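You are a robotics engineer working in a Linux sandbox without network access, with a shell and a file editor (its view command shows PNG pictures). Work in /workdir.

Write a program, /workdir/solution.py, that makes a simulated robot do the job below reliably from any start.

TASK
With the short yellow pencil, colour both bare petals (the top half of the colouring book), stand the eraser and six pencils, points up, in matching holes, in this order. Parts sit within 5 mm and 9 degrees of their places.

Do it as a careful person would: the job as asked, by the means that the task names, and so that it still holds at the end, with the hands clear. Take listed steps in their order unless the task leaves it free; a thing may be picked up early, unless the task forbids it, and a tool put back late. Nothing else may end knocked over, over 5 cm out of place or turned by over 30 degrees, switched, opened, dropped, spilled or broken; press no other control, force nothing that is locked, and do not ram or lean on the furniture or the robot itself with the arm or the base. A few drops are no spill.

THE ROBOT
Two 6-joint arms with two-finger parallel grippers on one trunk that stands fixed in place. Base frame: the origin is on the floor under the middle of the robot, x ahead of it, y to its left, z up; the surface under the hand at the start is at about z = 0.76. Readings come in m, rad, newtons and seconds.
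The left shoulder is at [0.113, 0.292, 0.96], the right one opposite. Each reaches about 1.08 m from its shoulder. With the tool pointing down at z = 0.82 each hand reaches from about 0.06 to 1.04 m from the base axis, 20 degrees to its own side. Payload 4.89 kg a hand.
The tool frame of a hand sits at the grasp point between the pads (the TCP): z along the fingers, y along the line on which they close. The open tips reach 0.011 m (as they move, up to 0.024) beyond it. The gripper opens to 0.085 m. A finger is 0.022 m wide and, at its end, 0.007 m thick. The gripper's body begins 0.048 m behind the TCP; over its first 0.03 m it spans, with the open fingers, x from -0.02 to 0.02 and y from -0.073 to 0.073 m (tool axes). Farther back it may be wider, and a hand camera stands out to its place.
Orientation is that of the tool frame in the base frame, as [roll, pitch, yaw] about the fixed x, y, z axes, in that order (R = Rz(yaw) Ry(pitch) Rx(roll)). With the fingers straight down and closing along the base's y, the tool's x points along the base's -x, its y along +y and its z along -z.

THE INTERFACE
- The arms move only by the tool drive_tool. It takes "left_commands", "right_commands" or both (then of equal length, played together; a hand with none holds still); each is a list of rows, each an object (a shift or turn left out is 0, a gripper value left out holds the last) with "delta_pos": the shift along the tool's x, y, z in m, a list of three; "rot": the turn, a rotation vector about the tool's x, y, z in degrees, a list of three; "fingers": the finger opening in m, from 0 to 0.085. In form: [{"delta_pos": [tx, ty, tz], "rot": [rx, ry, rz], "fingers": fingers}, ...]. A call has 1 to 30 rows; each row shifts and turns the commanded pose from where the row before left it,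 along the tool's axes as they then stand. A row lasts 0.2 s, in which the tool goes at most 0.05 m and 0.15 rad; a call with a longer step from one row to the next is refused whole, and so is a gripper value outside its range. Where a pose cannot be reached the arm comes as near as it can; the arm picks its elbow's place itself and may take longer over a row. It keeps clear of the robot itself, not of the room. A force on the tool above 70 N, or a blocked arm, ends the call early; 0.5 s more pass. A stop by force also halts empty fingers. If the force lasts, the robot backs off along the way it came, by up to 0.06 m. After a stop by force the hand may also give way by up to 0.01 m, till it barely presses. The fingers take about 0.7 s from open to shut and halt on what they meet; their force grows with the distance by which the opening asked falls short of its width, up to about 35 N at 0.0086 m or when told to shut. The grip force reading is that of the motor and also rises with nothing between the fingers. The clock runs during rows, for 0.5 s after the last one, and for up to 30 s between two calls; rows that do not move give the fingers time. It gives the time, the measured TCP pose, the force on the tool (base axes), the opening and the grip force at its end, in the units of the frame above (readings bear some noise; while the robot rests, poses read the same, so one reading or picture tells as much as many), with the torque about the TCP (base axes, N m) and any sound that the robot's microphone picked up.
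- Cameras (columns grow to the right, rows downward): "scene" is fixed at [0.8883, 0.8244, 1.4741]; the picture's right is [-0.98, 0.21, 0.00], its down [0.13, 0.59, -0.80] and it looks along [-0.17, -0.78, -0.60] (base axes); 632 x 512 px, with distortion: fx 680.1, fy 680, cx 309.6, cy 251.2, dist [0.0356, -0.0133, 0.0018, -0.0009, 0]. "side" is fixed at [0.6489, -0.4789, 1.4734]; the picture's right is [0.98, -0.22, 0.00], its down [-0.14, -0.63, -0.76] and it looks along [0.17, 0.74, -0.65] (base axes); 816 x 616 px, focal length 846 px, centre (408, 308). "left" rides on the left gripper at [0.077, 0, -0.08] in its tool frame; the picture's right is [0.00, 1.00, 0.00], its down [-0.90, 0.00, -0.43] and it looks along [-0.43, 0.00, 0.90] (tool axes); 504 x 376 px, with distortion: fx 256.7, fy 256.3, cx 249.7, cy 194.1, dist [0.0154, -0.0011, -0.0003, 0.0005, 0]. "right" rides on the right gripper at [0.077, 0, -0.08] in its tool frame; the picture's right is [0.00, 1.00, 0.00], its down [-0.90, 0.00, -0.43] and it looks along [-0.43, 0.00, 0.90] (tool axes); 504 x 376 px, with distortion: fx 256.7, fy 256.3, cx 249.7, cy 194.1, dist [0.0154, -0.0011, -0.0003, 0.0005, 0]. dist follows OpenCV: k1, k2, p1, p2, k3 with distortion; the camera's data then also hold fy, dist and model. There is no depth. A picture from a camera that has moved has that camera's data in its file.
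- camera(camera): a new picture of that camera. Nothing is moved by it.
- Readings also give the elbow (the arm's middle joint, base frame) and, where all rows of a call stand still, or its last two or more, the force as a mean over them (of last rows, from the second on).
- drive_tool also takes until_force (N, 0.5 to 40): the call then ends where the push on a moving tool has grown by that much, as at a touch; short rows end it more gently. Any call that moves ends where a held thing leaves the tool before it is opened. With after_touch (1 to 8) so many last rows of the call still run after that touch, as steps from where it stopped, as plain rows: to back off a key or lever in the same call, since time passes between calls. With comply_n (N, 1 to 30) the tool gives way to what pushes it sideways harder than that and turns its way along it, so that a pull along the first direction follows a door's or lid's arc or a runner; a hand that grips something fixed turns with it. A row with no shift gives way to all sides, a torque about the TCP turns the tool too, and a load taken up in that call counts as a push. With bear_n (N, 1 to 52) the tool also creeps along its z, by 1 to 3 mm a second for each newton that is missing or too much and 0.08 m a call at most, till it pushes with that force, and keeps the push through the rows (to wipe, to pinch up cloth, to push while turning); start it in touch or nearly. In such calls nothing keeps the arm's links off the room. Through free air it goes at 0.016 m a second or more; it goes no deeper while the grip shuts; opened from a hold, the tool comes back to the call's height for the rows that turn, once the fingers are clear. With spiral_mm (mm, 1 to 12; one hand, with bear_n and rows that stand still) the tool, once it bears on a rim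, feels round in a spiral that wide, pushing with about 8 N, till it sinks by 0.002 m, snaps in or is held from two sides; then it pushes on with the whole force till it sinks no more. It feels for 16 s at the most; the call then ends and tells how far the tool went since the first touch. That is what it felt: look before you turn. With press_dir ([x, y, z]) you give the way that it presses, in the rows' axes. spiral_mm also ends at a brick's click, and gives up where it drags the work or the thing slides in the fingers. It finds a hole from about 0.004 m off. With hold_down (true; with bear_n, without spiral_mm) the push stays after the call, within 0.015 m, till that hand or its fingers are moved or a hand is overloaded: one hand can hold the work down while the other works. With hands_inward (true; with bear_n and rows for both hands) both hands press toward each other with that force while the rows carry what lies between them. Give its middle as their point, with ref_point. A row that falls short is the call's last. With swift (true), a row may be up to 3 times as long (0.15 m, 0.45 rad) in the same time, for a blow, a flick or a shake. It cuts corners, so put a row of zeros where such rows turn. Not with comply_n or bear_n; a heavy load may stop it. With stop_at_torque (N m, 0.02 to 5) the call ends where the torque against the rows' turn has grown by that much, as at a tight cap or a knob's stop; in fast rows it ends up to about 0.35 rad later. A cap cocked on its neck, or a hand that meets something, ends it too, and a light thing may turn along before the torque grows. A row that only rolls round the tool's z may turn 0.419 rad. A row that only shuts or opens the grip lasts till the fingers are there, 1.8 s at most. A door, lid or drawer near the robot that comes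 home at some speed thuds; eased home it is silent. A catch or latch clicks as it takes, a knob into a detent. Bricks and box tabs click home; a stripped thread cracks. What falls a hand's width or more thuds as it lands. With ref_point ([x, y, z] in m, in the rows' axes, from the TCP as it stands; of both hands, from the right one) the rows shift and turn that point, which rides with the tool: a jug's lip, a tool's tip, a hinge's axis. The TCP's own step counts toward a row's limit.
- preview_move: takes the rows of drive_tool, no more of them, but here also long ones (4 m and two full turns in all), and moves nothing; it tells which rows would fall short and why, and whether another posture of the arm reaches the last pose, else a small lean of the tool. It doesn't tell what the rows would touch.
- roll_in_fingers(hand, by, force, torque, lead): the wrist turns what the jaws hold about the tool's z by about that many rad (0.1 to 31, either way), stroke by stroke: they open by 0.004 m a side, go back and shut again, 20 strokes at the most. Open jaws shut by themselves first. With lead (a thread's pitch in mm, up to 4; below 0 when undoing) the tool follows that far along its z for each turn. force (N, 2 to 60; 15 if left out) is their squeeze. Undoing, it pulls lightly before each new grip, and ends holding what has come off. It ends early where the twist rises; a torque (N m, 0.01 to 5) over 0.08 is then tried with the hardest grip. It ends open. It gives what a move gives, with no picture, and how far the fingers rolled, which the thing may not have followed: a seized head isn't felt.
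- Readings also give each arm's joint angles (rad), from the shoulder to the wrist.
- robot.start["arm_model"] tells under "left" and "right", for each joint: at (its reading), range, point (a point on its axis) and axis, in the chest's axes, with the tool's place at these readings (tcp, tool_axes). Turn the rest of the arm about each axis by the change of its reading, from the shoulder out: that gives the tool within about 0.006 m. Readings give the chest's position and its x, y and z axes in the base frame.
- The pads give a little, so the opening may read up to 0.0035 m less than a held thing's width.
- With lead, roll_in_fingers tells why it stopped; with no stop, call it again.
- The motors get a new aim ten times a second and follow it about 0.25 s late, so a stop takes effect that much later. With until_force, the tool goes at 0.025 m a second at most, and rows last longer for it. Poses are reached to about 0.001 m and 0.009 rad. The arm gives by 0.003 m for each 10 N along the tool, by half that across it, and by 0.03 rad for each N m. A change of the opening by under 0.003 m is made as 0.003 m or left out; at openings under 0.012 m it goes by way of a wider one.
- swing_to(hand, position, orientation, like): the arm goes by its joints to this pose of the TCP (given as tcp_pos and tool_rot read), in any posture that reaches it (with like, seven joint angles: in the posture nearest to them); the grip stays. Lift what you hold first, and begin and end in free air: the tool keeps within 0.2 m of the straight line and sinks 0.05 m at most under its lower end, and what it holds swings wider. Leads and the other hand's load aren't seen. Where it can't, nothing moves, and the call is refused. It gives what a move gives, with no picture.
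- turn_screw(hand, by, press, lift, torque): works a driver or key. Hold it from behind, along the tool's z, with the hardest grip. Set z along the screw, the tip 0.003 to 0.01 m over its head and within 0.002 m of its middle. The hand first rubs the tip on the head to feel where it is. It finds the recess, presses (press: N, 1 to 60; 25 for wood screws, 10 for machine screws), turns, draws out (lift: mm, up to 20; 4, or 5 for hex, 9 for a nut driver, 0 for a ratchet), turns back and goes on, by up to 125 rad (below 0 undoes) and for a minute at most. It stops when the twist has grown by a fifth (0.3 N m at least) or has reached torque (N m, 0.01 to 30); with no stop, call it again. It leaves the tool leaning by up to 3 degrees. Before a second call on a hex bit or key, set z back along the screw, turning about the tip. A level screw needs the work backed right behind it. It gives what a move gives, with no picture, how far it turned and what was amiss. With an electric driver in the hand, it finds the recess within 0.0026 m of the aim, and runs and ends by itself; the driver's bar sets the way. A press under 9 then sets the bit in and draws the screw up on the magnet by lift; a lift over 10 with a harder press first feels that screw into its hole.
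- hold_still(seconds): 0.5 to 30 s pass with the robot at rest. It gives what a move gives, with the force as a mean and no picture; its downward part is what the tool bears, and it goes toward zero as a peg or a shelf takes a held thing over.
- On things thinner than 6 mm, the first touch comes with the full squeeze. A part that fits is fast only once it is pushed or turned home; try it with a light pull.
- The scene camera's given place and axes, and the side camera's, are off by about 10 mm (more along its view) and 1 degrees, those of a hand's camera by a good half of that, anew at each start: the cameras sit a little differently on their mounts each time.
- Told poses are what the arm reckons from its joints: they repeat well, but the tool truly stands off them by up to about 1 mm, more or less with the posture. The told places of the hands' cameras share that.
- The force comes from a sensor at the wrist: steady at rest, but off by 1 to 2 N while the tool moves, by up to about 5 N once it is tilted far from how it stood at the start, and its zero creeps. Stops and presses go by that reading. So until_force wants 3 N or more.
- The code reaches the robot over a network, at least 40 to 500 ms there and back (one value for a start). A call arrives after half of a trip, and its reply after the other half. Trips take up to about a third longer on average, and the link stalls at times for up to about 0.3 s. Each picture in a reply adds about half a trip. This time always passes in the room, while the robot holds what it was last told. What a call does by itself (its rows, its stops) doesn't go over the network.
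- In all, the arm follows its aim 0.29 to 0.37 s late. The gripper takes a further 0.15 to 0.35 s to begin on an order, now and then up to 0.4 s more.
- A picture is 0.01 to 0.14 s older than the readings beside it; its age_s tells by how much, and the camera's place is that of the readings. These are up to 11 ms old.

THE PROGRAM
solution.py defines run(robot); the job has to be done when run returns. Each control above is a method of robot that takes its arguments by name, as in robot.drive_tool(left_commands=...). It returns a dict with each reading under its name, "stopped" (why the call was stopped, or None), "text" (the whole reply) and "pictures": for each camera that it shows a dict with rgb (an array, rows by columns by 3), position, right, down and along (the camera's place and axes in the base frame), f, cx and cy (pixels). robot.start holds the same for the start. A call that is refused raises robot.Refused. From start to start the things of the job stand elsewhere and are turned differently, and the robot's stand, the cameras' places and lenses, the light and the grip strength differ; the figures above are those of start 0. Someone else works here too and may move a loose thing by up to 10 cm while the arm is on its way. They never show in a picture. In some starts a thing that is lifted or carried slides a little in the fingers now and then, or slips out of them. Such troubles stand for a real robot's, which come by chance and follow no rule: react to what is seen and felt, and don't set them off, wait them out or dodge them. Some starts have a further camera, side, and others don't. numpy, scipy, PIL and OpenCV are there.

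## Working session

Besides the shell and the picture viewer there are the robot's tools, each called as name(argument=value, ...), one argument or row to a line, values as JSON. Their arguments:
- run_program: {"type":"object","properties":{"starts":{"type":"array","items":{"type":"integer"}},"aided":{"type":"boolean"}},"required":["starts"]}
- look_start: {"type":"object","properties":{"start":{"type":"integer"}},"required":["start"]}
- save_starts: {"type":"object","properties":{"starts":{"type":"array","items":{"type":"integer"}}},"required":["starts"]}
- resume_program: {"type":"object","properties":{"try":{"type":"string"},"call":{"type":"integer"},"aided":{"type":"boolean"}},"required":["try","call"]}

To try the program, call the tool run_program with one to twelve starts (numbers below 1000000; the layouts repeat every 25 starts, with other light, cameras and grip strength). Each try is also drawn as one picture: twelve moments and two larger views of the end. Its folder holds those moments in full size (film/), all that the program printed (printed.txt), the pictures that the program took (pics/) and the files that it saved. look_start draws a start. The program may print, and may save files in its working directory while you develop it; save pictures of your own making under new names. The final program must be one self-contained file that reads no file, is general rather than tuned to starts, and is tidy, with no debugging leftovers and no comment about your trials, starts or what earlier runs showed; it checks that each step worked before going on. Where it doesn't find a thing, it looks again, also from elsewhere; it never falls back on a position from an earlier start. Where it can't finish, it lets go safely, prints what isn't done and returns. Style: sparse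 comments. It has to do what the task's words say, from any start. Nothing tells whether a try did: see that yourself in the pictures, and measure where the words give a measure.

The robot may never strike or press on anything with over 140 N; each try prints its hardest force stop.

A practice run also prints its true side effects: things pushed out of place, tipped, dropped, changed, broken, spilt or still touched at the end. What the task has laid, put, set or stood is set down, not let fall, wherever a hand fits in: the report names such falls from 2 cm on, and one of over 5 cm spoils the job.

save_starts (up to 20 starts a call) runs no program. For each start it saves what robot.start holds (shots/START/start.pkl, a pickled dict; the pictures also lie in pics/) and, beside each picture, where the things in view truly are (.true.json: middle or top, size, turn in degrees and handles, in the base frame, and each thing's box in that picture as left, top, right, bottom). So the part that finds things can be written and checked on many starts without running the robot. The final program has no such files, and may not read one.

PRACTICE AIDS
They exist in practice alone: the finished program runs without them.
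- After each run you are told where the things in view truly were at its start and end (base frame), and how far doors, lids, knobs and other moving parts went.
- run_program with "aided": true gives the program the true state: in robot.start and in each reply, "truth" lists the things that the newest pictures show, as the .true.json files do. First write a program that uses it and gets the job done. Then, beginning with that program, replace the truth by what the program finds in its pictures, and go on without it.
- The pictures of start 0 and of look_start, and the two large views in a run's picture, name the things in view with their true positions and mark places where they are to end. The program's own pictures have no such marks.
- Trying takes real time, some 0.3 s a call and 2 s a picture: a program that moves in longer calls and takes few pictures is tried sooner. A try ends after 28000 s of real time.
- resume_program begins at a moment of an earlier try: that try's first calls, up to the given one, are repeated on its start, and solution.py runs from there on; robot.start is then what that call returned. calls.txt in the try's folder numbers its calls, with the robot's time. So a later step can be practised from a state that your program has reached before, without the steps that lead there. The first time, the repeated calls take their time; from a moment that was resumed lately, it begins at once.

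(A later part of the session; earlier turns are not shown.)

```bash
cd /workdir; d=$(ls -d runs/* | tail -1); echo $d; sed -e "s/'size': [^]]*\], //; s/ err \[[^]]*\] \[[^]]*\]//; s/ M \[[^]]*\]//; s/(left hand): the force on the tool changed.*//; s/ None$//" $d/printed.txt | cut -c1-400 | grep -v "^t.* F .* w 0.0[12].* 0\.[0-9]$"
```

```text
runs/009_start0
[{'name': 'white eraser', 'centre': [0.926, 0.187, 0.766], 'yaw': -119.0, 'tilt': 0, 'foot_top_z': [0.76, 0.772]}]
t3.7 left [0.926  0.1872 0.8443] F [0.7, 0.0, -0.4] w 0.04 0.1
t5.5 left [0.9257 0.1874 0.7848] F [0.3, 0.1, 0.0] w 0.04 0.0
t7.2 left [0.9257 0.1873 0.7851]  F [0.4, -0.3, 0.8] w 0.0208 35.3
t8.5 left [0.926  0.1873 0.8245] F [-0.2, 0.0, -1.1] w 0.0208 34.7
[{'name': 'white eraser', 'centre': [0.926, 0.187, 0.805], 'yaw': -119.0, 'tilt': 0, 'foot_top_z': [0.799, 0.811]}]
t13.7 left [0.6999 0.3476 0.8249] F [0.7, 0.0, -0.5] w 0.0208 35.0
t15.2 left [0.7    0.3476 0.7851] F [-0.6, -0.2, 1.8] w 0.0208 35.2
t16.9 left [0.7    0.3476 0.7851]  F [0.5, 0.3, 0.5] w 0.04 0.0
t18.1 left [0.6997 0.3478 0.8249] F [0.3, -0.1, -0.3] w 0.04 0.0
[{'name': 'white eraser', 'centre': [0.7, 0.347, 0.766], 'yaw': 1.0, 'tilt': 0, 'foot_top_z': [0.76, 0.772]}]
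t19.5 left [0.6998 0.3477 0.8249] F [0.4, -0.2, -0.5] w 0.04 0.0
t21.3 left [0.6719 0.3475 0.7966] F [0.6, -0.1, 0.2] w 0.04 0.1
t23.3 left [0.6719 0.3475 0.7967]  F [0.7, -0.2, 0.0] w 0.0 28.2
t24.9 left [0.7069 0.3485 0.8322] F [0.3, 0.2, -0.3] w 0.0 28.0
[{'name': 'white eraser', 'centre': [0.7, 0.347, 0.766], 'yaw': 1.0, 'tilt': 0, 'foot_top_z': [0.76, 0.772]}]
t26.6 left [0.708  0.3491 0.8316] F [0.2, 0.3, -0.2] w 0.0 28.4
[{'name': 'white eraser', 'centre': [0.7, 0.347, 0.766], 'yaw': 1.0, 'tilt': 0, 'foot_top_z': [0.76, 0.772]}]
t28.2 left [0.7404 0.3497 0.7984] F [0.1, -0.2, 0.1] w 0.0 27.8
t30.1 left [0.7499 0.3501 0.7879] F [0.1, 0.0, 0.3] w 0.0 28.2
[{'name': 'white eraser', 'centre': [0.7, 0.347, 0.766], 'yaw': 1.0, 'tilt': 0, 'foot_top_z': [0.76, 0.772]}]
t32.7 left [0.75   0.3501 0.7881]  F [-0.1, -0.2, 0.4] w 0.04 0.1
t33.9 left [0.7584 0.3509 0.8368] F [0.3, 0.1, -0.4] w 0.04 0.0
[{'name': 'white eraser', 'centre': [0.7, 0.347, 0.766], 'yaw': 1.0, 'tilt': 0, 'foot_top_z': [0.76, 0.772]}]
t37.7 left [0.7302 0.3502 0.8662] F [0.4, 0.2, -0.9] w 0.04 0.1
[{'name': 'white eraser', 'centre': [0.7, 0.347, 0.766], 'yaw': 1.0, 'tilt': 0, 'foot_top_z': [0.76, 0.772]}]
t39.5 left [0.6867 0.4082 0.7955] F [0.4, 0.5, -0.9] w 0.0301 0.1
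t41.2 left [0.7037 0.4285 0.7857] F [-12.7, -11.7, 29.6] w 0.0304 0.1
t43.2 left [0.7084 0.4321 0.7815]  F [-1.3, -3.2, 19.2] w 0.0 24.5
t44.4 left [0.6658 0.4336 0.8163] F [0.2, 0.6, -1.2] w 0.0 24.7
[{'name': 'white eraser', 'centre': [0.7, 0.347, 0.766], 'yaw': 1.0, 'tilt': 0, 'foot_top_z': [0.76, 0.772]}]
t47.0 left [0.6773 0.6182 0.8472] F [0.6, -0.3, -0.8] w 0.0 24.3
[{'name': 'white eraser', 'centre': [0.7, 0.347, 0.766], 'yaw': 1.0, 'tilt': 0, 'foot_top_z': [0.76, 0.772]}]
t50.3 left [0.6206 0.8132 0.7729] F [0.2, -0.7, -0.8] w 0.0 24.5
off [0, 0]
t52.3 left [0.6318 0.8149 0.7606] F [0.4, -0.3, -0.4] w 0.0 25.0
[{'name': 'white eraser', 'centre': [0.7, 0.347, 0.766], 'yaw': 1.0, 'tilt': 0, 'foot_top_z': [0.76, 0.772]}]
t54.3 left [0.6392 0.8143 0.753 ] F [-0.2, 0.0, -0.3] w 0.0 25.1
depth 0.11172462220366575
t55.4 left [0.6316 0.8148 0.7601] F [0.3, 0.1, -0.7] w 0.0 25.6
off [0.001, 0]
t56.4 left [0.6315 0.8147 0.7604] F [0.5, 0.0, -0.6] w 0.0 25.1
[{'name': 'white eraser', 'centre': [0.7, 0.347, 0.766], 'yaw': 1.0, 'tilt': 0, 'foot_top_z': [0.76, 0.772]}]
t58.5 left [0.6391 0.8155 0.7518] F [0.1, -0.2, -0.4] w 0.0 24.8
depth 0.11292462220366573
t59.5 left [0.6312 0.8151 0.7599] F [0.8, -0.2, -0.9] w 0.0 25.2
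off [-0.001, 0]
t60.6 left [0.6321 0.8141 0.7608] F [0.3, 0.1, -0.8] w 0.0 24.3
[{'name': 'white eraser', 'centre': [0.7, 0.347, 0.766], 'yaw': 1.0, 'tilt': 0, 'foot_top_z': [0.76, 0.772]}]
t62.7 left [0.6396 0.8135 0.7537] F [0.0, 0.0, -0.6] w 0.0 24.2
depth 0.11102462220366571
t63.8 left [0.6323 0.8142 0.7606] F [0.5, -0.2, -1.3] w 0.0 24.8
off [0, 0.0015]
t64.8 left [0.6312 0.8135 0.76  ] F [0.7, 0.6, -0.9] w 0.0 25.3
[{'name': 'white eraser', 'centre': [0.7, 0.347, 0.766], 'yaw': 1.0, 'tilt': 0, 'foot_top_z': [0.76, 0.772]}]
t67.0 left [0.6388 0.8135 0.7521] F [0.2, 0.0, 0.0] w 0.0 24.8
depth 0.11262462220366576
t68.1 left [0.6307 0.8129 0.7602] F [0.4, 0.4, -0.9] w 0.0 24.8
off [0, -0.0015]
t69.1 left [0.6323 0.8156 0.7611] F [0.2, -0.2, -0.6] w 0.0 24.9
[{'name': 'white eraser', 'centre': [0.7, 0.347, 0.766], 'yaw': 1.0, 'tilt': 0, 'foot_top_z': [0.76, 0.772]}]
t71.1 left [0.6402 0.8159 0.7538] F [0.1, -0.1, -0.6] w 0.0 25.1
depth 0.11092462220366572
t72.2 left [0.6329 0.8152 0.7612] F [0.6, -0.2, -0.7] w 0.0 24.8
off [0.002, 0.002]
t73.3 left [0.6302 0.8151 0.7591] F [0.8, -0.2, -0.4] w 0.0 24.9
[{'name': 'white eraser', 'centre': [0.7, 0.347, 0.766], 'yaw': 1.0, 'tilt': 0, 'foot_top_z': [0.76, 0.772]}]
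t75.3 left [0.638  0.8144 0.751 ] F [-0.3, -0.1, -0.5] w 0.0 24.6
depth 0.11372462220366575
t88.6 left [0.6932 0.8152 0.6935]  F [0.2, 0.0, -0.7] w 0.0 25.1
["left joints allow a turn about the tool's z of: [4.887, -1.222]"]
depth 0.17122462220366574
[{'name': 'white eraser', 'centre': [0.7, 0.347, 0.766], 'yaw': 1.0, 'tilt': 0, 'foot_top_z': [0.76, 0.772]}]
t92.4 left [0.7143 0.8147 0.671 ] F [-0.1, 0.1, -0.7] w 0.0 24.8
depth 0.1937246222036657
[{'name': 'white eraser', 'centre': [0.7, 0.347, 0.766], 'yaw': 1.0, 'tilt': 0, 'foot_top_z': [0.76, 0.772]}]
[{'name': 'white eraser', 'centre': [0.7, 0.347, 0.766], 'yaw': 1.0, 'tilt': 0, 'foot_top_z': [0.76, 0.772]}]
[{'name': 'worn orange pencil', 'centre': [0.733, 0.116, 0.763], 'yaw': 4.0, 'tilt': 0, 'foot_top_z': [0.76, 0.767]}]
[{'name': 'worn orange pencil', 'centre': [0.733, 0.116, 0.763], 'yaw': 4.0, 'tilt': 0, 'foot_top_z': [0.76, 0.767]}]
t106.1 left [0.7372 1.1718 0.9966]  F [0.0, 1.4, -0.9] w 0.0 28.7
t107.4 left [0.7133 1.167  1.0282] F [0.4, 1.4, -0.9] w 0.0 27.9
[{'name': 'worn orange pencil', 'centre': [0.733, 0.116, 0.763], 'yaw': 4.0, 'tilt': 0, 'foot_top_z': [0.76, 0.767]}]
t111.4 left [0.6285 0.8948 0.9196] F [0.7, 1.3, -0.7] w 0.0 28.0
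t112.9 left [0.6532 0.8988 0.8878] F [0.2, 0.7, -0.8] w 0.0 28.2
[{'name': 'worn orange pencil', 'centre': [0.733, 0.116, 0.763], 'yaw': 4.0, 'tilt': 0, 'foot_top_z': [0.76, 0.767]}]
t122.8 left [0.6957 1.1505 0.9973]  F [-0.1, 2.3, -0.8] w 0.0 27.8
t125.3 left [0.6687 1.1405 1.0383] F [0.1, 1.8, -1.3] w 0.0 28.9
[{'name': 'worn orange pencil', 'centre': [0.733, 0.116, 0.763], 'yaw': 4.0, 'tilt': 0, 'foot_top_z': [0.76, 0.767]}]
t129.6 left [0.5298 0.9967 1.0145] F [0.3, -0.2, -1.4] w 0.0 28.4
[{'name': 'worn orange pencil', 'centre': [0.733, 0.116, 0.763], 'yaw': 4.0, 'tilt': 0, 'foot_top_z': [0.76, 0.767]}]
t132.5 left [0.4661 1.2726 1.003 ] F [0.4, -0.6, -1.1] w 0.0 28.4
off [0, 0]
t133.8 left [0.4815 1.2781 0.9806] F [0.0, -0.5, -1.2] w 0.0 28.2
[{'name': 'worn orange pencil', 'centre': [0.733, 0.116, 0.763], 'yaw': 4.0, 'tilt': 0, 'foot_top_z': [0.76, 0.767]}]
t135.8 left [0.4871 1.2801 0.9717] F [0.1, -0.6, -0.9] w 0.0 28.1
depth -0.11115405845398163
t137.0 left [0.4816 1.2781 0.9809] F [0.2, -0.5, -1.0] w 0.0 27.9
off [0.001, 0]
t138.1 left [0.4803 1.2785 0.9807] F [0.2, -0.8, -1.1] w 0.0 27.8
[{'name': 'worn orange pencil', 'centre': [0.733, 0.116, 0.763], 'yaw': 4.0, 'tilt': 0, 'foot_top_z': [0.76, 0.767]}]
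t140.1 left [0.4866 1.2805 0.9723] F [-0.1, -0.5, -0.6] w 0.0 27.9
depth -0.11175405845398168
t141.3 left [0.4803 1.2784 0.9806] F [-0.2, -0.7, -0.8] w 0.0 28.3
off [-0.001, 0]
t142.3 left [0.4813 1.2771 0.9817] F [0.0, -0.3, -1.0] w 0.0 28.2
[{'name': 'worn orange pencil', 'centre': [0.733, 0.116, 0.763], 'yaw': 4.0, 'tilt': 0, 'foot_top_z': [0.76, 0.767]}]
t144.3 left [0.4876 1.2796 0.973 ] F [-0.3, -0.5, -0.8] w 0.0 27.7
depth -0.1124540584539816
t145.5 left [0.4817 1.2769 0.981 ] F [0.4, -0.5, -1.1] w 0.0 28.1
off [0, 0.001]
t146.6 left [0.4808 1.277  0.9812] F [0.2, -0.7, -1.2] w 0.0 27.9
[{'name': 'worn orange pencil', 'centre': [0.733, 0.116, 0.763], 'yaw': 4.0, 'tilt': 0, 'foot_top_z': [0.76, 0.767]}]
t148.6 left [0.4862 1.2796 0.9723] F [0.2, -1.2, -0.6] w 0.0 28.3
depth -0.11175405845398168
t149.8 left [0.4807 1.2775 0.981 ] F [0.2, -0.8, -1.3] w 0.0 28.7
off [0, -0.001]
t150.9 left [0.4809 1.2785 0.9821] F [-0.1, -0.8, -1.3] w 0.0 27.5
[{'name': 'worn orange pencil', 'centre': [0.733, 0.116, 0.763], 'yaw': 4.0, 'tilt': 0, 'foot_top_z': [0.76, 0.767]}]
t153.0 left [0.4869 1.2803 0.9738] F [0.3, -0.8, -0.5] w 0.0 28.1
depth -0.11325405845398162
t154.2 left [0.4813 1.2782 0.9819] F [0.3, -1.1, -1.2] w 0.0 28.7
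off [0.002, 0]
t155.3 left [0.4796 1.2786 0.981 ] F [0.2, -0.6, -1.0] w 0.0 28.1
[{'name': 'worn orange pencil', 'centre': [0.733, 0.116, 0.763], 'yaw': 4.0, 'tilt': 0, 'foot_top_z': [0.76, 0.767]}]
t157.3 left [0.485  1.2811 0.9722] F [0.1, -0.8, -0.6] w 0.0 27.8
depth -0.11165405845398158
t158.5 left [0.4791 1.2786 0.9813] F [0.6, -0.6, -1.1] w 0.0 28.0
off [0, 0.002]
t159.6 left [0.4799 1.2764 0.9817] F [0.2, -0.3, -1.0] w 0.0 28.2
[{'name': 'worn orange pencil', 'centre': [0.733, 0.116, 0.763], 'yaw': 4.0, 'tilt': 0, 'foot_top_z': [0.76, 0.767]}]
t161.7 left [0.485  1.2785 0.9721] F [-0.1, -0.9, -0.5] w 0.0 28.3
depth -0.11155405845398159
t162.9 left [0.479  1.2764 0.9812] F [0.0, -0.4, -1.0] w 0.0 28.2
off [-0.002, 0.002]
t164.0 left [0.4803 1.275  0.9822] F [-0.1, -0.8, -1.1] w 0.0 28.2
[{'name': 'worn orange pencil', 'centre': [0.733, 0.116, 0.763], 'yaw': 4.0, 'tilt': 0, 'foot_top_z': [0.76, 0.767]}]
t166.1 left [0.4861 1.2764 0.9731] F [0.2, -1.0, -0.7] w 0.0 28.6
depth -0.11255405845398159
t179.0 left [0.5297 1.2931 0.9081]  F [0.3, -0.6, -0.8] w 0.0 27.9
["left joints allow a turn about the tool's z of: [4.014, -2.094]"]
depth -0.04755405845398164
[{'name': 'worn orange pencil', 'centre': [0.733, 0.116, 0.763], 'yaw': 4.0, 'tilt': 0, 'foot_top_z': [0.76, 0.767]}]
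t183.6 left [0.551  1.301  0.8744] F [0.2, -0.3, -0.7] w 0.0 28.3
[{'name': 'worn orange pencil', 'centre': [0.733, 0.116, 0.763], 'yaw': 4.0, 'tilt': 0, 'foot_top_z': [0.76, 0.767]}]
depth -0.013854058453981577
[{'name': 'worn orange pencil', 'centre': [0.733, 0.116, 0.763], 'yaw': 4.0, 'tilt': 0, 'foot_top_z': [0.76, 0.767]}]
[{'name': 'worn orange pencil', 'centre': [0.733, 0.116, 0.763], 'yaw': 4.0, 'tilt': 0, 'foot_top_z': [0.76, 0.767]}]
[{'name': 'short grey pencil', 'centre': [0.665, 0.207, 0.763], 'yaw': -112.0, 'tilt': 0, 'foot_top_z': [0.76, 0.767]}]
[{'name': 'short grey pencil', 'centre': [0.665, 0.207, 0.763], 'yaw': -112.0, 'tilt': 0, 'foot_top_z': [0.76, 0.767]}]
t195.7 left [0.5866 1.3482 0.927 ]  F [0.3, -0.5, -1.0] w 0.0 28.3
t197.1 left [0.5804 1.3182 0.9524] F [0.3, -0.2, -1.0] w 0.0 28.1
[{'name': 'short grey pencil', 'centre': [0.665, 0.207, 0.763], 'yaw': -112.0, 'tilt': 0, 'foot_top_z': [0.76, 0.767]}]
t201.8 left [0.3886 1.3694 0.9637] F [0.8, -0.6, -0.9] w 0.0 28.1
t203.3 left [0.3952 1.3995 0.9393] F [0.2, -1.0, -1.0] w 0.0 28.3
[{'name': 'short grey pencil', 'centre': [0.665, 0.207, 0.763], 'yaw': -112.0, 'tilt': 0, 'foot_top_z': [0.76, 0.767]}]
t212.5 left [0.4248 1.3674 0.9211]  F [0.1, -0.9, -0.4] w 0.0 28.1
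t214.1 left [0.4273 1.3538 0.969 ] F [0.3, -1.0, -1.2] w 0.0 28.4
[{'name': 'short grey pencil', 'centre': [0.665, 0.207, 0.763], 'yaw': -112.0, 'tilt': 0, 'foot_top_z': [0.76, 0.767]}]
t215.9 left [0.4274 1.3539 0.9692] F [0.2, -0.6, -1.2] w 0.0 27.5
[{'name': 'short grey pencil', 'centre': [0.665, 0.207, 0.763], 'yaw': -112.0, 'tilt': 0, 'foot_top_z': [0.76, 0.767]}]
t218.4 left [0.4072 1.4275 0.757 ] F [0.4, -0.5, -1.1] w 0.0 28.6
off [0, 0]
t219.5 left [0.4072 1.4273 0.7571] F [0.3, -0.6, -0.8] w 0.0 28.1
[{'name': 'short grey pencil', 'centre': [0.665, 0.207, 0.763], 'yaw': -112.0, 'tilt': 0, 'foot_top_z': [0.76, 0.767]}]
t221.1 left [0.4062 1.4278 0.7585] F [0.3, -0.7, -1.2] w 0.0 27.7
depth 0.11404594154601855
t222.2 left [0.4061 1.4276 0.7594] F [0.0, -0.8, -1.3] w 0.0 28.4
[{'name': 'short grey pencil', 'centre': [0.665, 0.207, 0.763], 'yaw': -112.0, 'tilt': 0, 'foot_top_z': [0.76, 0.767]}]
depth 0.11314594154601854
[{'name': 'short grey pencil', 'centre': [0.665, 0.207, 0.763], 'yaw': -112.0, 'tilt': 0, 'foot_top_z': [0.76, 0.767]}]
[{'name': 'short grey pencil', 'centre': [0.665, 0.207, 0.763], 'yaw': -112.0, 'tilt': 0, 'foot_top_z': [0.76, 0.767]}]
```

```bash
cd /workdir; sed -n 6,10p runs/009_start0/printed.txt | cut -c1-700; grep -o "stopped.*\|fell short.*" runs/009_start0/printed.txt | sort | uniq -c; head -12 runs/009_start0/calls.txt; ls src
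```

```text
[{'name': 'white eraser', 'centre': [0.926, 0.187, 0.805], 'size': [0.062, 0.023, 0.012], 'yaw': -119.0, 'tilt': 0, 'foot_top_z': [0.799, 0.811]}]
t13.7 left [0.6999 0.3476 0.8249] err [ 79.9 -52.4  -0.2] [  -8.4   -0.2 -768.4] F [0.7, 0.0, -0.5] M [0.0, 0.09, -0.01] w 0.0208 35.0 None
t15.2 left [0.7    0.3476 0.7851] err [ 80.  -52.4   0. ] [  -7.7   -4.4 -769.4] F [-0.6, -0.2, 1.8] M [-0.02, 0.13, 0.02] w 0.0208 35.2 None
t16.9 left [0.7    0.3476 0.7851]  F [0.5, 0.3, 0.5] M [-0.04, 0.08, 0.0] w 0.04 0.0 None
t18.1 left [0.6997 0.3478 0.8249] err [ 79.7 -52.2  -0.2] [  -8.1   -3.4 -769.4] F [0.3, -0.1, -0.3] M [0.01, 0.05, -0.01] w 0.04 0.0 None
1 0.2 s camera
2 3.7 s drive_tool
3 4.0 s camera
4 5.5 s drive_tool
5 7.2 s drive_tool
6 8.5 s drive_tool
7 8.8 s camera
8 9.1 s camera
9 13.7 s drive_tool
10 15.2 s drive_tool
11 16.9 s drive_tool
12 18.1 s drive_tool
a_head.py
b_view.py
e2.py
e3.py
e4.py
e5.py
e6.py
explib.py
```

```bash
cd /workdir; ls; ls src runs; cat src/a_head.py; cat src/b_view.py
```

```text
cal0.txt
dev.py
pics
runs
shots
solution.py
src
start0
t1.py
t2.py
v
runs:
003_start0
004_start7
005_start0
006_start1
007_start0
008_start0
009_start0

src:
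a_head.py
b_view.py
e2.py
e3.py
e4.py
e5.py
e6.py
explib.py
"""Colour the two bare petals, then stand the eraser and the six pencils in the holder."""
import cv2
import numpy as np
from scipy import ndimage
from scipy.optimize import least_squares
from scipy.spatial.transform import Rotation

UP = np.array([0.0, 0.0, 1.0])
HANDS = ("left", "right")


class Trouble(Exception):
    """A step did not work out."""


def unit(v):
    v = np.asarray(v, float)
    return v / np.maximum(np.linalg.norm(v, axis=-1, keepdims=True), 1e-12)


def turn(vector):
    return Rotation.from_rotvec(vector).as_matrix()


def heading(angle):
    return np.array([np.cos(angle), np.sin(angle), 0.0])


def bearing(v):
    return np.arctan2(v[1], v[0])


def wrap(angle):
    return (angle + np.pi) % (2 * np.pi) - np.pi


def attitude(yaw, tilt=0.0, roll=0.0):
    """Tool axes: the fingers lean from straight down by tilt towards yaw, the camera trails."""
    return turn(UP * yaw) @ turn([0, -tilt, 0]) @ np.diag([-1.0, 1.0, -1.0]) @ turn(UP * roll)


def tool_pose(reading, hand):
    axes = Rotation.from_euler("xyz", reading[hand + "_tool_rot"]).as_matrix()
    return np.array(reading[hand + "_tcp_pos"], float), axes


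def finger_reach(opening):
    """How far the finger tips stand beyond the TCP."""
    return float(np.interp(opening, [0, 0.02, 0.04, 0.06, 0.085], [0.0245, 0.0243, 0.0228, 0.0193, 0.011]))


def box_corners(low, high):
    return np.array([[x, y, z] for x in (low[0], high[0]) for y in (low[1], high[1]) for z in (low[2], high[2])])


# ---------------------------------------------------------------- cameras

def camera_axes(picture):
    axes = np.array([picture["right"], picture["down"], picture["along"]], float).T
    return Rotation.from_matrix(axes).as_matrix()


class Mount:
    """Where a hand's camera sits in the tool frame: as told, and as measured."""

    def __init__(self, start, hand):
        place, axes = tool_pose(start, hand)
        picture = start["pictures"][hand]
        self.told_place = axes.T @ (np.asarray(picture["position"]) - place)
        self.told_axes = axes.T @ camera_axes(picture)
        self.error = np.zeros(6)
        self.measured = False

    def pose(self):
        return self.told_place + self.error[:3], turn(self.error[3:]) @ self.told_axes


class View:
    """A picture from a hand's camera, with the tool's pose at that moment."""

    def __init__(self, picture, mount, opening):
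        self.rgb = np.asarray(picture["rgb"])
        self.mount, self.opening = mount, opening
        self.focal = np.array([picture["f"], picture.get("fy", picture["f"])], float)
        self.centre = np.array([picture["cx"], picture["cy"]], float)
        self.dist = np.asarray(picture.get("dist", np.zeros(5)), float)
        self.tool_axes = camera_axes(picture) @ mount.told_axes.T
        self.tool_place = np.asarray(picture["position"]) - self.tool_axes @ mount.told_place

    def pose(self):
        place, axes = self.mount.pose()
        return self.tool_place + self.tool_axes @ place, self.tool_axes @ axes

    def from_tool(self, points):
        return self.tool_place + np.asarray(points) @ self.tool_axes.T

    def project(self, points):
        place, axes = self.pose()
        q = (np.asarray(points, float) - place) @ axes
        depth = np.maximum(q[..., 2], 1e-3)
        x, y = np.clip(q[..., 0] / depth, -2, 2), np.clip(q[..., 1] / depth, -2, 2)
        k1, k2, p1, p2, k3 = self.dist
        r = x * x + y * y
        gain = 1 + r * (k1 + r * (k2 + r * k3))
        u = x * gain + 2 * p1 * x * y + p2 * (r + 2 * x * x)
        v = y * gain + p1 * (r + 2 * y * y) + 2 * p2 * x * y
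        return np.stack([u, v], -1) * self.focal + self.centre

    def sight(self, pixels):
        """Lines of sight in the camera's own axes."""
        pixels = np.asarray(pixels, float)
        flat = ((pixels - self.centre) / self.focal).reshape(-1, 1, 2)
        flat = cv2.undistortPoints(flat, np.eye(3), self.dist).reshape(pixels.shape)
        return unit(np.concatenate([flat, np.ones(pixels.shape[:-1] + (1,))], -1))

    def rays(self, pixels):
        return self.sight(pixels) @ self.pose()[1].T

    def on_level(self, pixels, z):
        place, rays = self.pose()[0], self.rays(pixels)
        return place + rays * ((z - place[2]) / rays[..., 2:])

    def unhidden(self):
        """Mask of the pixels that the gripper leaves free."""
        mask = np.full(self.rgb.shape[:2], 255, np.uint8)
        half, tip = self.opening / 2, finger_reach(self.opening)
        parts = [box_corners([-0.011, half, tip - 0.04], [0.011, half + 0.007, tip]),
                 box_corners([-0.008, half, tip - 0.04], [0.008, half + 0.014, tip - 0.003]),
                 box_corners([-0.015, half, tip - 0.055], [0.015, half + 0.03, tip - 0.04]),
                 np.vstack([box_corners([-0.016, half, tip - 0.05], [0.016, half + 0.03, tip - 0.045]),
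                            box_corners([-0.02, 0.005, -0.06], [0.02, 0.073, -0.055])])]
        for part in parts:
            for side in (1, -1):
                outline = self.project(self.from_tool(part * [1, side, 1]))
                cv2.fillConvexPoly(mask, cv2.convexHull(np.int32(outline)), 0)
        rim = 7 if self.mount.measured else 31
        return cv2.erode(mask, np.ones((rim, rim), np.uint8))

    def sample(self, points, image=None):
        """Colours at a grid of points in space, and which of them are in sight."""
        pixels = self.project(points).astype(np.float32)
        image = self.rgb.astype(np.float32) if image is None else image
        colours = cv2.remap(image, pixels, None, cv2.INTER_CUBIC, borderMode=cv2.BORDER_REPLICATE)
        return colours, cv2.remap(self.unhidden(), pixels, None, cv2.INTER_NEAREST) > 0


class Chart:
    """A level grid of points: rows run along its direction, columns to the left of it."""

    def __init__(self, middle, size, step, yaw=0.0):
        self.step = step
        self.shape = tuple(int(round(s / step)) + 1 for s in size)
        self.axes = np.array([heading(yaw), heading(yaw + np.pi / 2)])
        self.origin = np.asarray(middle, float) - (np.array(self.shape) - 1) * step / 2 @ self.axes
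        self.points = self.place(np.moveaxis(np.indices(self.shape), 0, -1))

    def place(self, cells):
        return self.origin + np.asarray(cells, float) * self.step @ self.axes

    def cell(self, points):
        return (np.asarray(points) - self.origin) @ self.axes.T / self.step


def blur(image, sigma):
    return cv2.GaussianBlur(np.asarray(image, np.float32), (0, 0), sigma)


def intersect(places, rays, weights):
    """Nearest points to bundles of lines: places (v, 3), rays (v, n, 3), weights (v, n)."""
    across = (np.eye(3) - rays[..., None] * rays[..., None, :]) * weights[..., None, None]
    sums = np.einsum("vnij,vj->ni", across, places)
    return np.linalg.solve(across.sum(0) + 1e-9 * np.eye(3), sums[..., None])[..., 0]


def peak_offset(before, top, after):
    bend = before - 2 * top + after
    return 0.5 * (before - after) / bend if bend < 0 else 0.0


def track_texture(views, chart, reach):
    """Pixels (view, point, 2) of the same printed details in all views; nan where not found."""
    half, maps = 12, []
    for view in views:
        colours, seen = view.sample(chart.points)
        grey = np.log(np.maximum(colours[..., 1], 0) + 8)
        seen = cv2.erode(seen.astype(np.uint8), np.ones((2 * half + 1,) * 2, np.uint8), borderValue=0)
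        maps.append((blur(grey, 1.2) - blur(grey, 5), seen))
    detail, seen = maps[0]
    corners = cv2.goodFeaturesToTrack(detail, 160, 0.02, 10, mask=seen, blockSize=11)
    if corners is None:
        raise Trouble("nothing to measure the camera by")
    cells = corners[:, 0, ::-1].astype(int)
    pixels = np.full((len(views), len(cells), 2), np.nan)
    for j, (row, col) in enumerate(cells):
        patch = detail[row - half:row + half + 1, col - half:col + half + 1]
        pixels[0, j] = views[0].project(chart.place([row, col]))
        top, left = max(row - half - reach, 0), max(col - half - reach, 0)
        for i, (other, other_seen) in enumerate(maps[1:], 1):
            window = other[top:row + half + reach + 1, left:col + half + reach + 1]
            score = cv2.matchTemplate(window, patch, cv2.TM_CCOEFF_NORMED)
            r, c = np.unravel_index(score.argmax(), score.shape)
            inside = 0 < r < score.shape[0] - 1 and 0 < c < score.shape[1] - 1
            if inside and score[r, c] > 0.8 and other_seen[top + half + r, left + half + c]:
                fine = [r + peak_offset(*score[r - 1:r + 2, c]), c + peak_offset(*score[r, c - 1:c + 2])]
                pixels[i, j] = views[i].project(chart.place(np.add(fine, [top + half, left + half])))
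    return pixels[:, np.isfinite(pixels[..., 0]).sum(0) >= 3]


def measure_mount(views, middle):
    """Fit the camera's place on the hand so that all views agree on the details round middle."""
    mount = views[0].mount
    chart = Chart(middle, (0.3, 0.36), 0.001)
    for reach, scale in ((24, 1.5), (7, 0.4)):
        pixels = track_texture(views, chart, reach)
        found = np.isfinite(pixels[..., 0])
        if pixels.shape[1] < 15:
            raise Trouble("too few details to measure the camera by")
        sights = np.array([v.sight(np.nan_to_num(p)) for v, p in zip(views, pixels)])
        weights = found.astype(float)

        def misses(error):
            mount.error = error
            poses = [v.pose() for v in views]
            places = np.array([p for p, _ in poses])
            rays = np.array([s @ axes.T for s, (_, axes) in zip(sights, poses)])
            points = intersect(places, rays, weights)
            return np.cross(unit(points - places[:, None]), rays) * views[0].focal[0], points

        def residuals(error):
            return np.r_[(misses(error)[0] * np.sqrt(weights)[..., None])[found].ravel(), error / 0.02]

        for _ in range(4):
            error = least_squares(residuals, mount.error, x_scale=0.01).x
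            miss, points = misses(error)
            miss = np.linalg.norm(miss, axis=-1)
            weights = found / (1 + (miss / scale) ** 2) ** 2 + 1e-6 * found
    mount.measured = True
    return float(np.median(miss[found])), points[(weights > 0.3).sum(0) >= 3]
```

```bash
cd /workdir; cat dev.py; cat src/explib.py; cat src/e6.py; cat cal0.txt
```

```text
import numpy as np, cv2, pickle, json, glob
from scipy.spatial.transform import Rotation as Rot
np.set_printoptions(precision=4,suppress=True,linewidth=160)
class Cam:
    def __init__(s,p,shift=(0,0,0)):
        s.C=np.array(p['position'])+shift; s.R=np.array([p['right'],p['down'],p['along']]).T
        s.K=np.array([[p['f'],0,p['cx']],[0,p.get('fy',p['f']),p['cy']],[0,0,1.]]); s.d=np.array(p.get('dist',np.zeros(5)),float); s.rgb=p.get('rgb')
    def ray(s,uv):
        n=cv2.undistortPoints(np.array(uv,float).reshape(-1,1,2),s.K,s.d).reshape(-1,2)
        d=np.c_[n,np.ones(len(n))]@s.R.T
        return (d/np.linalg.norm(d,axis=1,keepdims=True)).squeeze()
    def proj(s,P):
        q=(np.array(P,float).reshape(-1,3)-s.C)@s.R
        return cv2.projectPoints(q,np.zeros(3),np.zeros(3),s.K,s.d)[0].reshape(-1,2)
    def at(s,uv,z):
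        d=s.ray(uv); return s.C+d*((z-s.C[2])/d[...,2])[...,None]
def tri(obs):
    A=np.zeros((3,3));b=np.zeros(3)
    for c,uv in obs:
        d=c.ray(uv);M=np.eye(3)-np.outer(d,d);A+=M;b+=M@c.C
    P=np.linalg.solve(A,b)
    return P,[np.round(np.linalg.norm(c.proj(P)[0]-uv),1) for c,uv in obs]
def truth(s):
    T={}
    for f in glob.glob(f'shots/{s%25}/pics/*.true.json'):
        for t in json.load(open(f))['things']: T[t['name']]=t
    return T
def shift(s):
    return np.array([0.896,-0.031,0.764])-truth(s)['top half of the colouring book']['centre']
def shot(s,c,desk=True):
    return Cam(pickle.load(open(f'shots/{s}/start.pkl','rb'))['pictures'][c],shift(s) if desk else (0,0,0))
def load(*names):
    g={}
    exec(compile(''.join(open(f'/workdir/src/{n}.py').read() for n in names),'sol','exec'),g)
    class M: pass
    m=M(); m.__dict__=g
    return m
def save(name,ims,cols=3,scale=1):
    ims=[np.clip(i,0,255).astype(np.uint8) for i in ims]
    ims=[np.dstack([i]*3) if i.ndim==2 else i for i in ims]
    if scale!=1: ims=[cv2.resize(i,None,fx=scale,fy=scale,interpolation=cv2.INTER_CUBIC) for i in ims]
    H=max(i.shape[0] for i in ims);W=max(i.shape[1] for i in ims)
    ims=[cv2.copyMakeBorder(i,0,H-i.shape[0]+2,0,W-i.shape[1]+2,0) for i in ims]
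    while len(ims)%cols: ims.append(ims[0]*0)
    cv2.imwrite(f'/workdir/v/{name}.png',np.vstack([np.hstack(ims[k:k+cols]) for k in range(0,len(ims),cols)])[:,:,::-1])
import numpy as np, pickle, time
from scipy.spatial.transform import Rotation as Rot
np.set_printoptions(precision=4,suppress=True,linewidth=150)
def pose(r,h):
    return np.array(r[h+'_tcp_pos']), Rot.from_euler('xyz',r[h+'_tool_rot']).as_matrix()
def rows_to(p0,R0,p1,R1,f=None,step=0.04):
    rv=Rot.from_matrix(R0.T@R1).as_rotvec()
    n=max(1,int(np.ceil(max(np.linalg.norm(p1-p0)/step,np.linalg.norm(rv)/0.13))))
    out=[];R=R0
    for i in range(n):
        row={'delta_pos':(R.T@(p1-p0)/n).tolist(),'rot':np.degrees(rv/n).tolist()}
        if f is not None: row['fingers']=f
        out.append(row); R=R@Rot.from_rotvec(rv/n).as_matrix()
    return out
def ori(yaw,tilt,roll=0):
    return (Rot.from_euler('z',yaw,degrees=True)*Rot.from_euler('y',-tilt,degrees=True)).as_matrix()@np.diag([-1.,1,-1])@Rot.from_euler('z',roll,degrees=True).as_matrix()
class X:
    def __init__(s,robot):
        s.robot=robot; s.r=robot.start; s.log=[]; s.cmd={h:pose(s.r,h) for h in ('left','right')}
    def go(s,h,p,R,f=None,step=0.04,wait=0,**kw):
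        p=np.array(p,float); p0=s.cmd[h][0]
        rows=rows_to(*s.cmd[h],p,R,f,step)+[{}]*wait
        for i in range(0,len(rows),30):
            s.r=s.robot.drive_tool(**{h+'_commands':rows[i:i+30]},**kw)
            if s.r['stopped']: break
        if s.r['stopped']:
            d=(p-p0)/max(1e-9,np.linalg.norm(p-p0)); s.cmd[h]=(p0+d*((pose(s.r,h)[0]-p0)@d),R)
        else: s.cmd[h]=(p,R)
        s.show(h,p,R)
    def show(s,h,p=None,R=None):
        q,Q=pose(s.r,h)
        print('t%.1f'%s.r['time'],h,q,'' if p is None else 'err %s %s'%(np.round((q-p)*1e3,1),np.round(Rot.from_matrix(Q@R.T).as_rotvec()*1e3,1)),'F',s.r[h+'_contact_force'],'M',s.r[h+'_moment'],'w',s.r[h+'_width'],s.r[h+'_grasp_force'],s.r['stopped'])
    def drive(s,h,rows,**kw):
        s.r=s.robot.drive_tool(**{h+'_commands':rows},**kw); s.show(h)
    def pic(s,c):
        q=s.robot.camera(camera=c); s.log.append((c,dict(q),dict(s.r))); return q
    def truth(s,name,c='scene'):
        q=s.pic(c)
        t=[t for t in q['truth'] if name in t['name']] if not isinstance(q['truth'],dict) else [t for t in q['truth']['things'] if name in t['name']]
        print(t)
        return t[0] if t else None
    def save(s):
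        pickle.dump(s.log,open('log.pkl','wb'))
def hd(y): return np.array([np.cos(np.radians(y)),np.sin(np.radians(y)),0])
Z=np.array([0,0,1.])
def run(robot):
    x=X(robot); h='left'
    def tr(n,c='scene'): return x.truth(n,c)
    def shut(): x.drive(h,[{'fingers':0.0}])
    def opn(w): x.drive(h,[{'fingers':w}])
    def stage(name,w,spot,yaw):
        t=tr(name); c=np.array(t['centre']); y=t['yaw']
        flip=abs(y)>90
        R=ori(y+180*flip,0); c[2]=0.76+0.0245+0.0006
        x.go(h,c+Z*0.06,R,w); x.pic(h); x.go(h,c,R,step=0.02); shut(); x.go(h,c+Z*0.04,R); x.pic(h); tr(name)
        R=ori(yaw+180*flip,0); p=np.r_[spot,c[2]]
        x.go(h,p+Z*0.04,R); x.go(h,p,R,step=0.02); opn(w); x.go(h,p+Z*0.04,R)
    def slant(name,w,off):
        t=tr(name,h); c=np.array(t['centre']); y=t['yaw']
        R=ori(y,-45); g=c+hd(y)*off; g[2]=0.7605
        p=g-R@np.array([-0.011,0,0.0245])
        x.go(h,p+Z*0.04,R,w); x.pic(h); x.go(h,p,R,step=0.02); x.pic(h); shut(); x.pic(h)
        inv=lambda q: R.T@(q-p)
        butt=inv(c*[1,1,0]+Z*(0.76+t['size'][2]/2-0.0002)-hd(y)*t['size'][0]/2)
        x.go(h,p+Z*0.05,R); x.pic(h); tr(name,h)
        return butt

    def spiral(R,mm=4,n=8):
        x.r=robot.drive_tool(left_commands=[{}]*2,bear_n=n,spiral_mm=mm,press_dir=(R.T@-Z).tolist()); x.show(h)
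        print([l for l in x.r['text'].split('\n') if not l.startswith(('left_','right_','chest','time'))])
        x.cmd[h]=(pose(x.r,h)[0],R)
    name='white eraser'
    stage(name,0.04,[0.62,0.40],45)
    butt=slant(name,0.04,0.031-0.013)
    R=ori(45,45); S=np.array([0.62,0.40,0.76]); p=S-R@butt
    x.go(h,p+Z*0.05,R); tr(name,h); x.go(h,p+Z*0.004,R); x.go(h,p-Z*0.01,R,step=0.003,until_force=4); tr(name,h); x.pic('side')
    opn(0.04); x.go(h,x.cmd[h][0]-hd(45)*0.04+Z*0.03,R); tr(name,h)
    x.go(h,x.cmd[h][0]+Z*0.04,ori(-45,40)); t=tr(name,h)
    R=ori(-45,40); c=np.array(t['centre']); c[2]=0.76
    p=c+Z*0.056-R@np.array([0,0,0.014]); butt=R.T@(c-p)
    x.go(h,p-R[:,2]*0.04,R,0.03); x.pic(h); x.go(h,p,R); x.pic(h); shut(); x.go(h,p+Z*0.06,R); tr(name,h)
    R=ori(0,40); x.go(h,[0.8,0.2,0.9],R); tr(name,h)
    H=np.array([1.012,0.1225,0.798]); p=H-R@butt
    x.go(h,p+Z*0.02,R)
    for off in ([0,0],[0.001,0],[-0.001,0],[0,0.0015],[0,-0.0015],[0.002,0.002]):
        o=np.r_[off,0]; print('off',off)
        x.go(h,p+o+Z*0.003,R); tr(name,h)
        x.go(h,p+o-Z*0.008,R,step=0.003,until_force=4); print('depth',p[2]-pose(x.r,h)[0][2])
        if off!=[0.002,0.002]: x.go(h,p+o+Z*0.003,R)
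    x.pic('side')
    spiral(R); print('depth',p[2]-pose(x.r,h)[0][2]); tr(name,h); x.pic('side')
    x.go(h,x.cmd[h][0]-Z*0.03,R,step=0.003,until_force=4); print('depth',p[2]-pose(x.r,h)[0][2]); tr(name,h); x.pic('side')
    opn(0.022); x.go(h,x.cmd[h][0]-R[:,2]*0.05,R); tr(name,h)
    x.go(h,[0.8,0.25,0.95],ori(0,0))
    for name,hy in (('worn orange',0.1455),('short grey',0.1655)):
        t=tr(name)
        stage(name,0.02,[0.62,0.40],0)
        butt=slant(name,0.02,t['size'][0]/2-0.024)
        R=ori(-25,45)
        x.go(h,[0.75,0.3,0.92],R); tr(name,h)
        H=np.array([1.012,hy,0.799]); p=H-R@butt
        x.go(h,p+Z*0.03,R)
        for off in ([0,0],[0.001,0],[-0.001,0],[0,0.001],[0,-0.001],[0.002,0],[0,0.002],[-0.002,0.002]) if 'orange' in name else ([0,0],):
            o=np.r_[off,0]; print('off',off)
            x.go(h,p+o+Z*0.003,R); tr(name,h)
            x.go(h,p+o-Z*0.008,R,step=0.003,until_force=5); print('depth',p[2]-pose(x.r,h)[0][2])
            if off!=[-0.002,0.002] and 'orange' in name: x.go(h,p+o+Z*0.003,R)
        if 'orange' in name or x.r['stopped']: spiral(R); print('depth',p[2]-pose(x.r,h)[0][2]); tr(name,h); x.pic('side')
        x.go(h,x.cmd[h][0]-Z*0.04,R,step=0.004,until_force=5); tr(name,h); x.pic('side'); x.pic('scene')
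        print('depth',p[2]-pose(x.r,h)[0][2])
        opn(0.016); x.go(h,x.cmd[h][0]-hd(-25)*0.03+Z*0.01,R); tr(name,h)
        x.go(h,[0.8,0.25,0.95],ori(0,0))
        tr(name,h)
    x.save()
{'left': [-0.0017790064185951367, 0.001647268155161592, 0.003481374188204279, 0.003757392294008341, -0.004510484658824841, -0.0015088300422541258], 'right': [-0.005459278930872059, 0.004596410199566709, 0.0054945726642134955, -0.005140079332548853, 0.002038456637372184, -0.0028108728415071095]}
```

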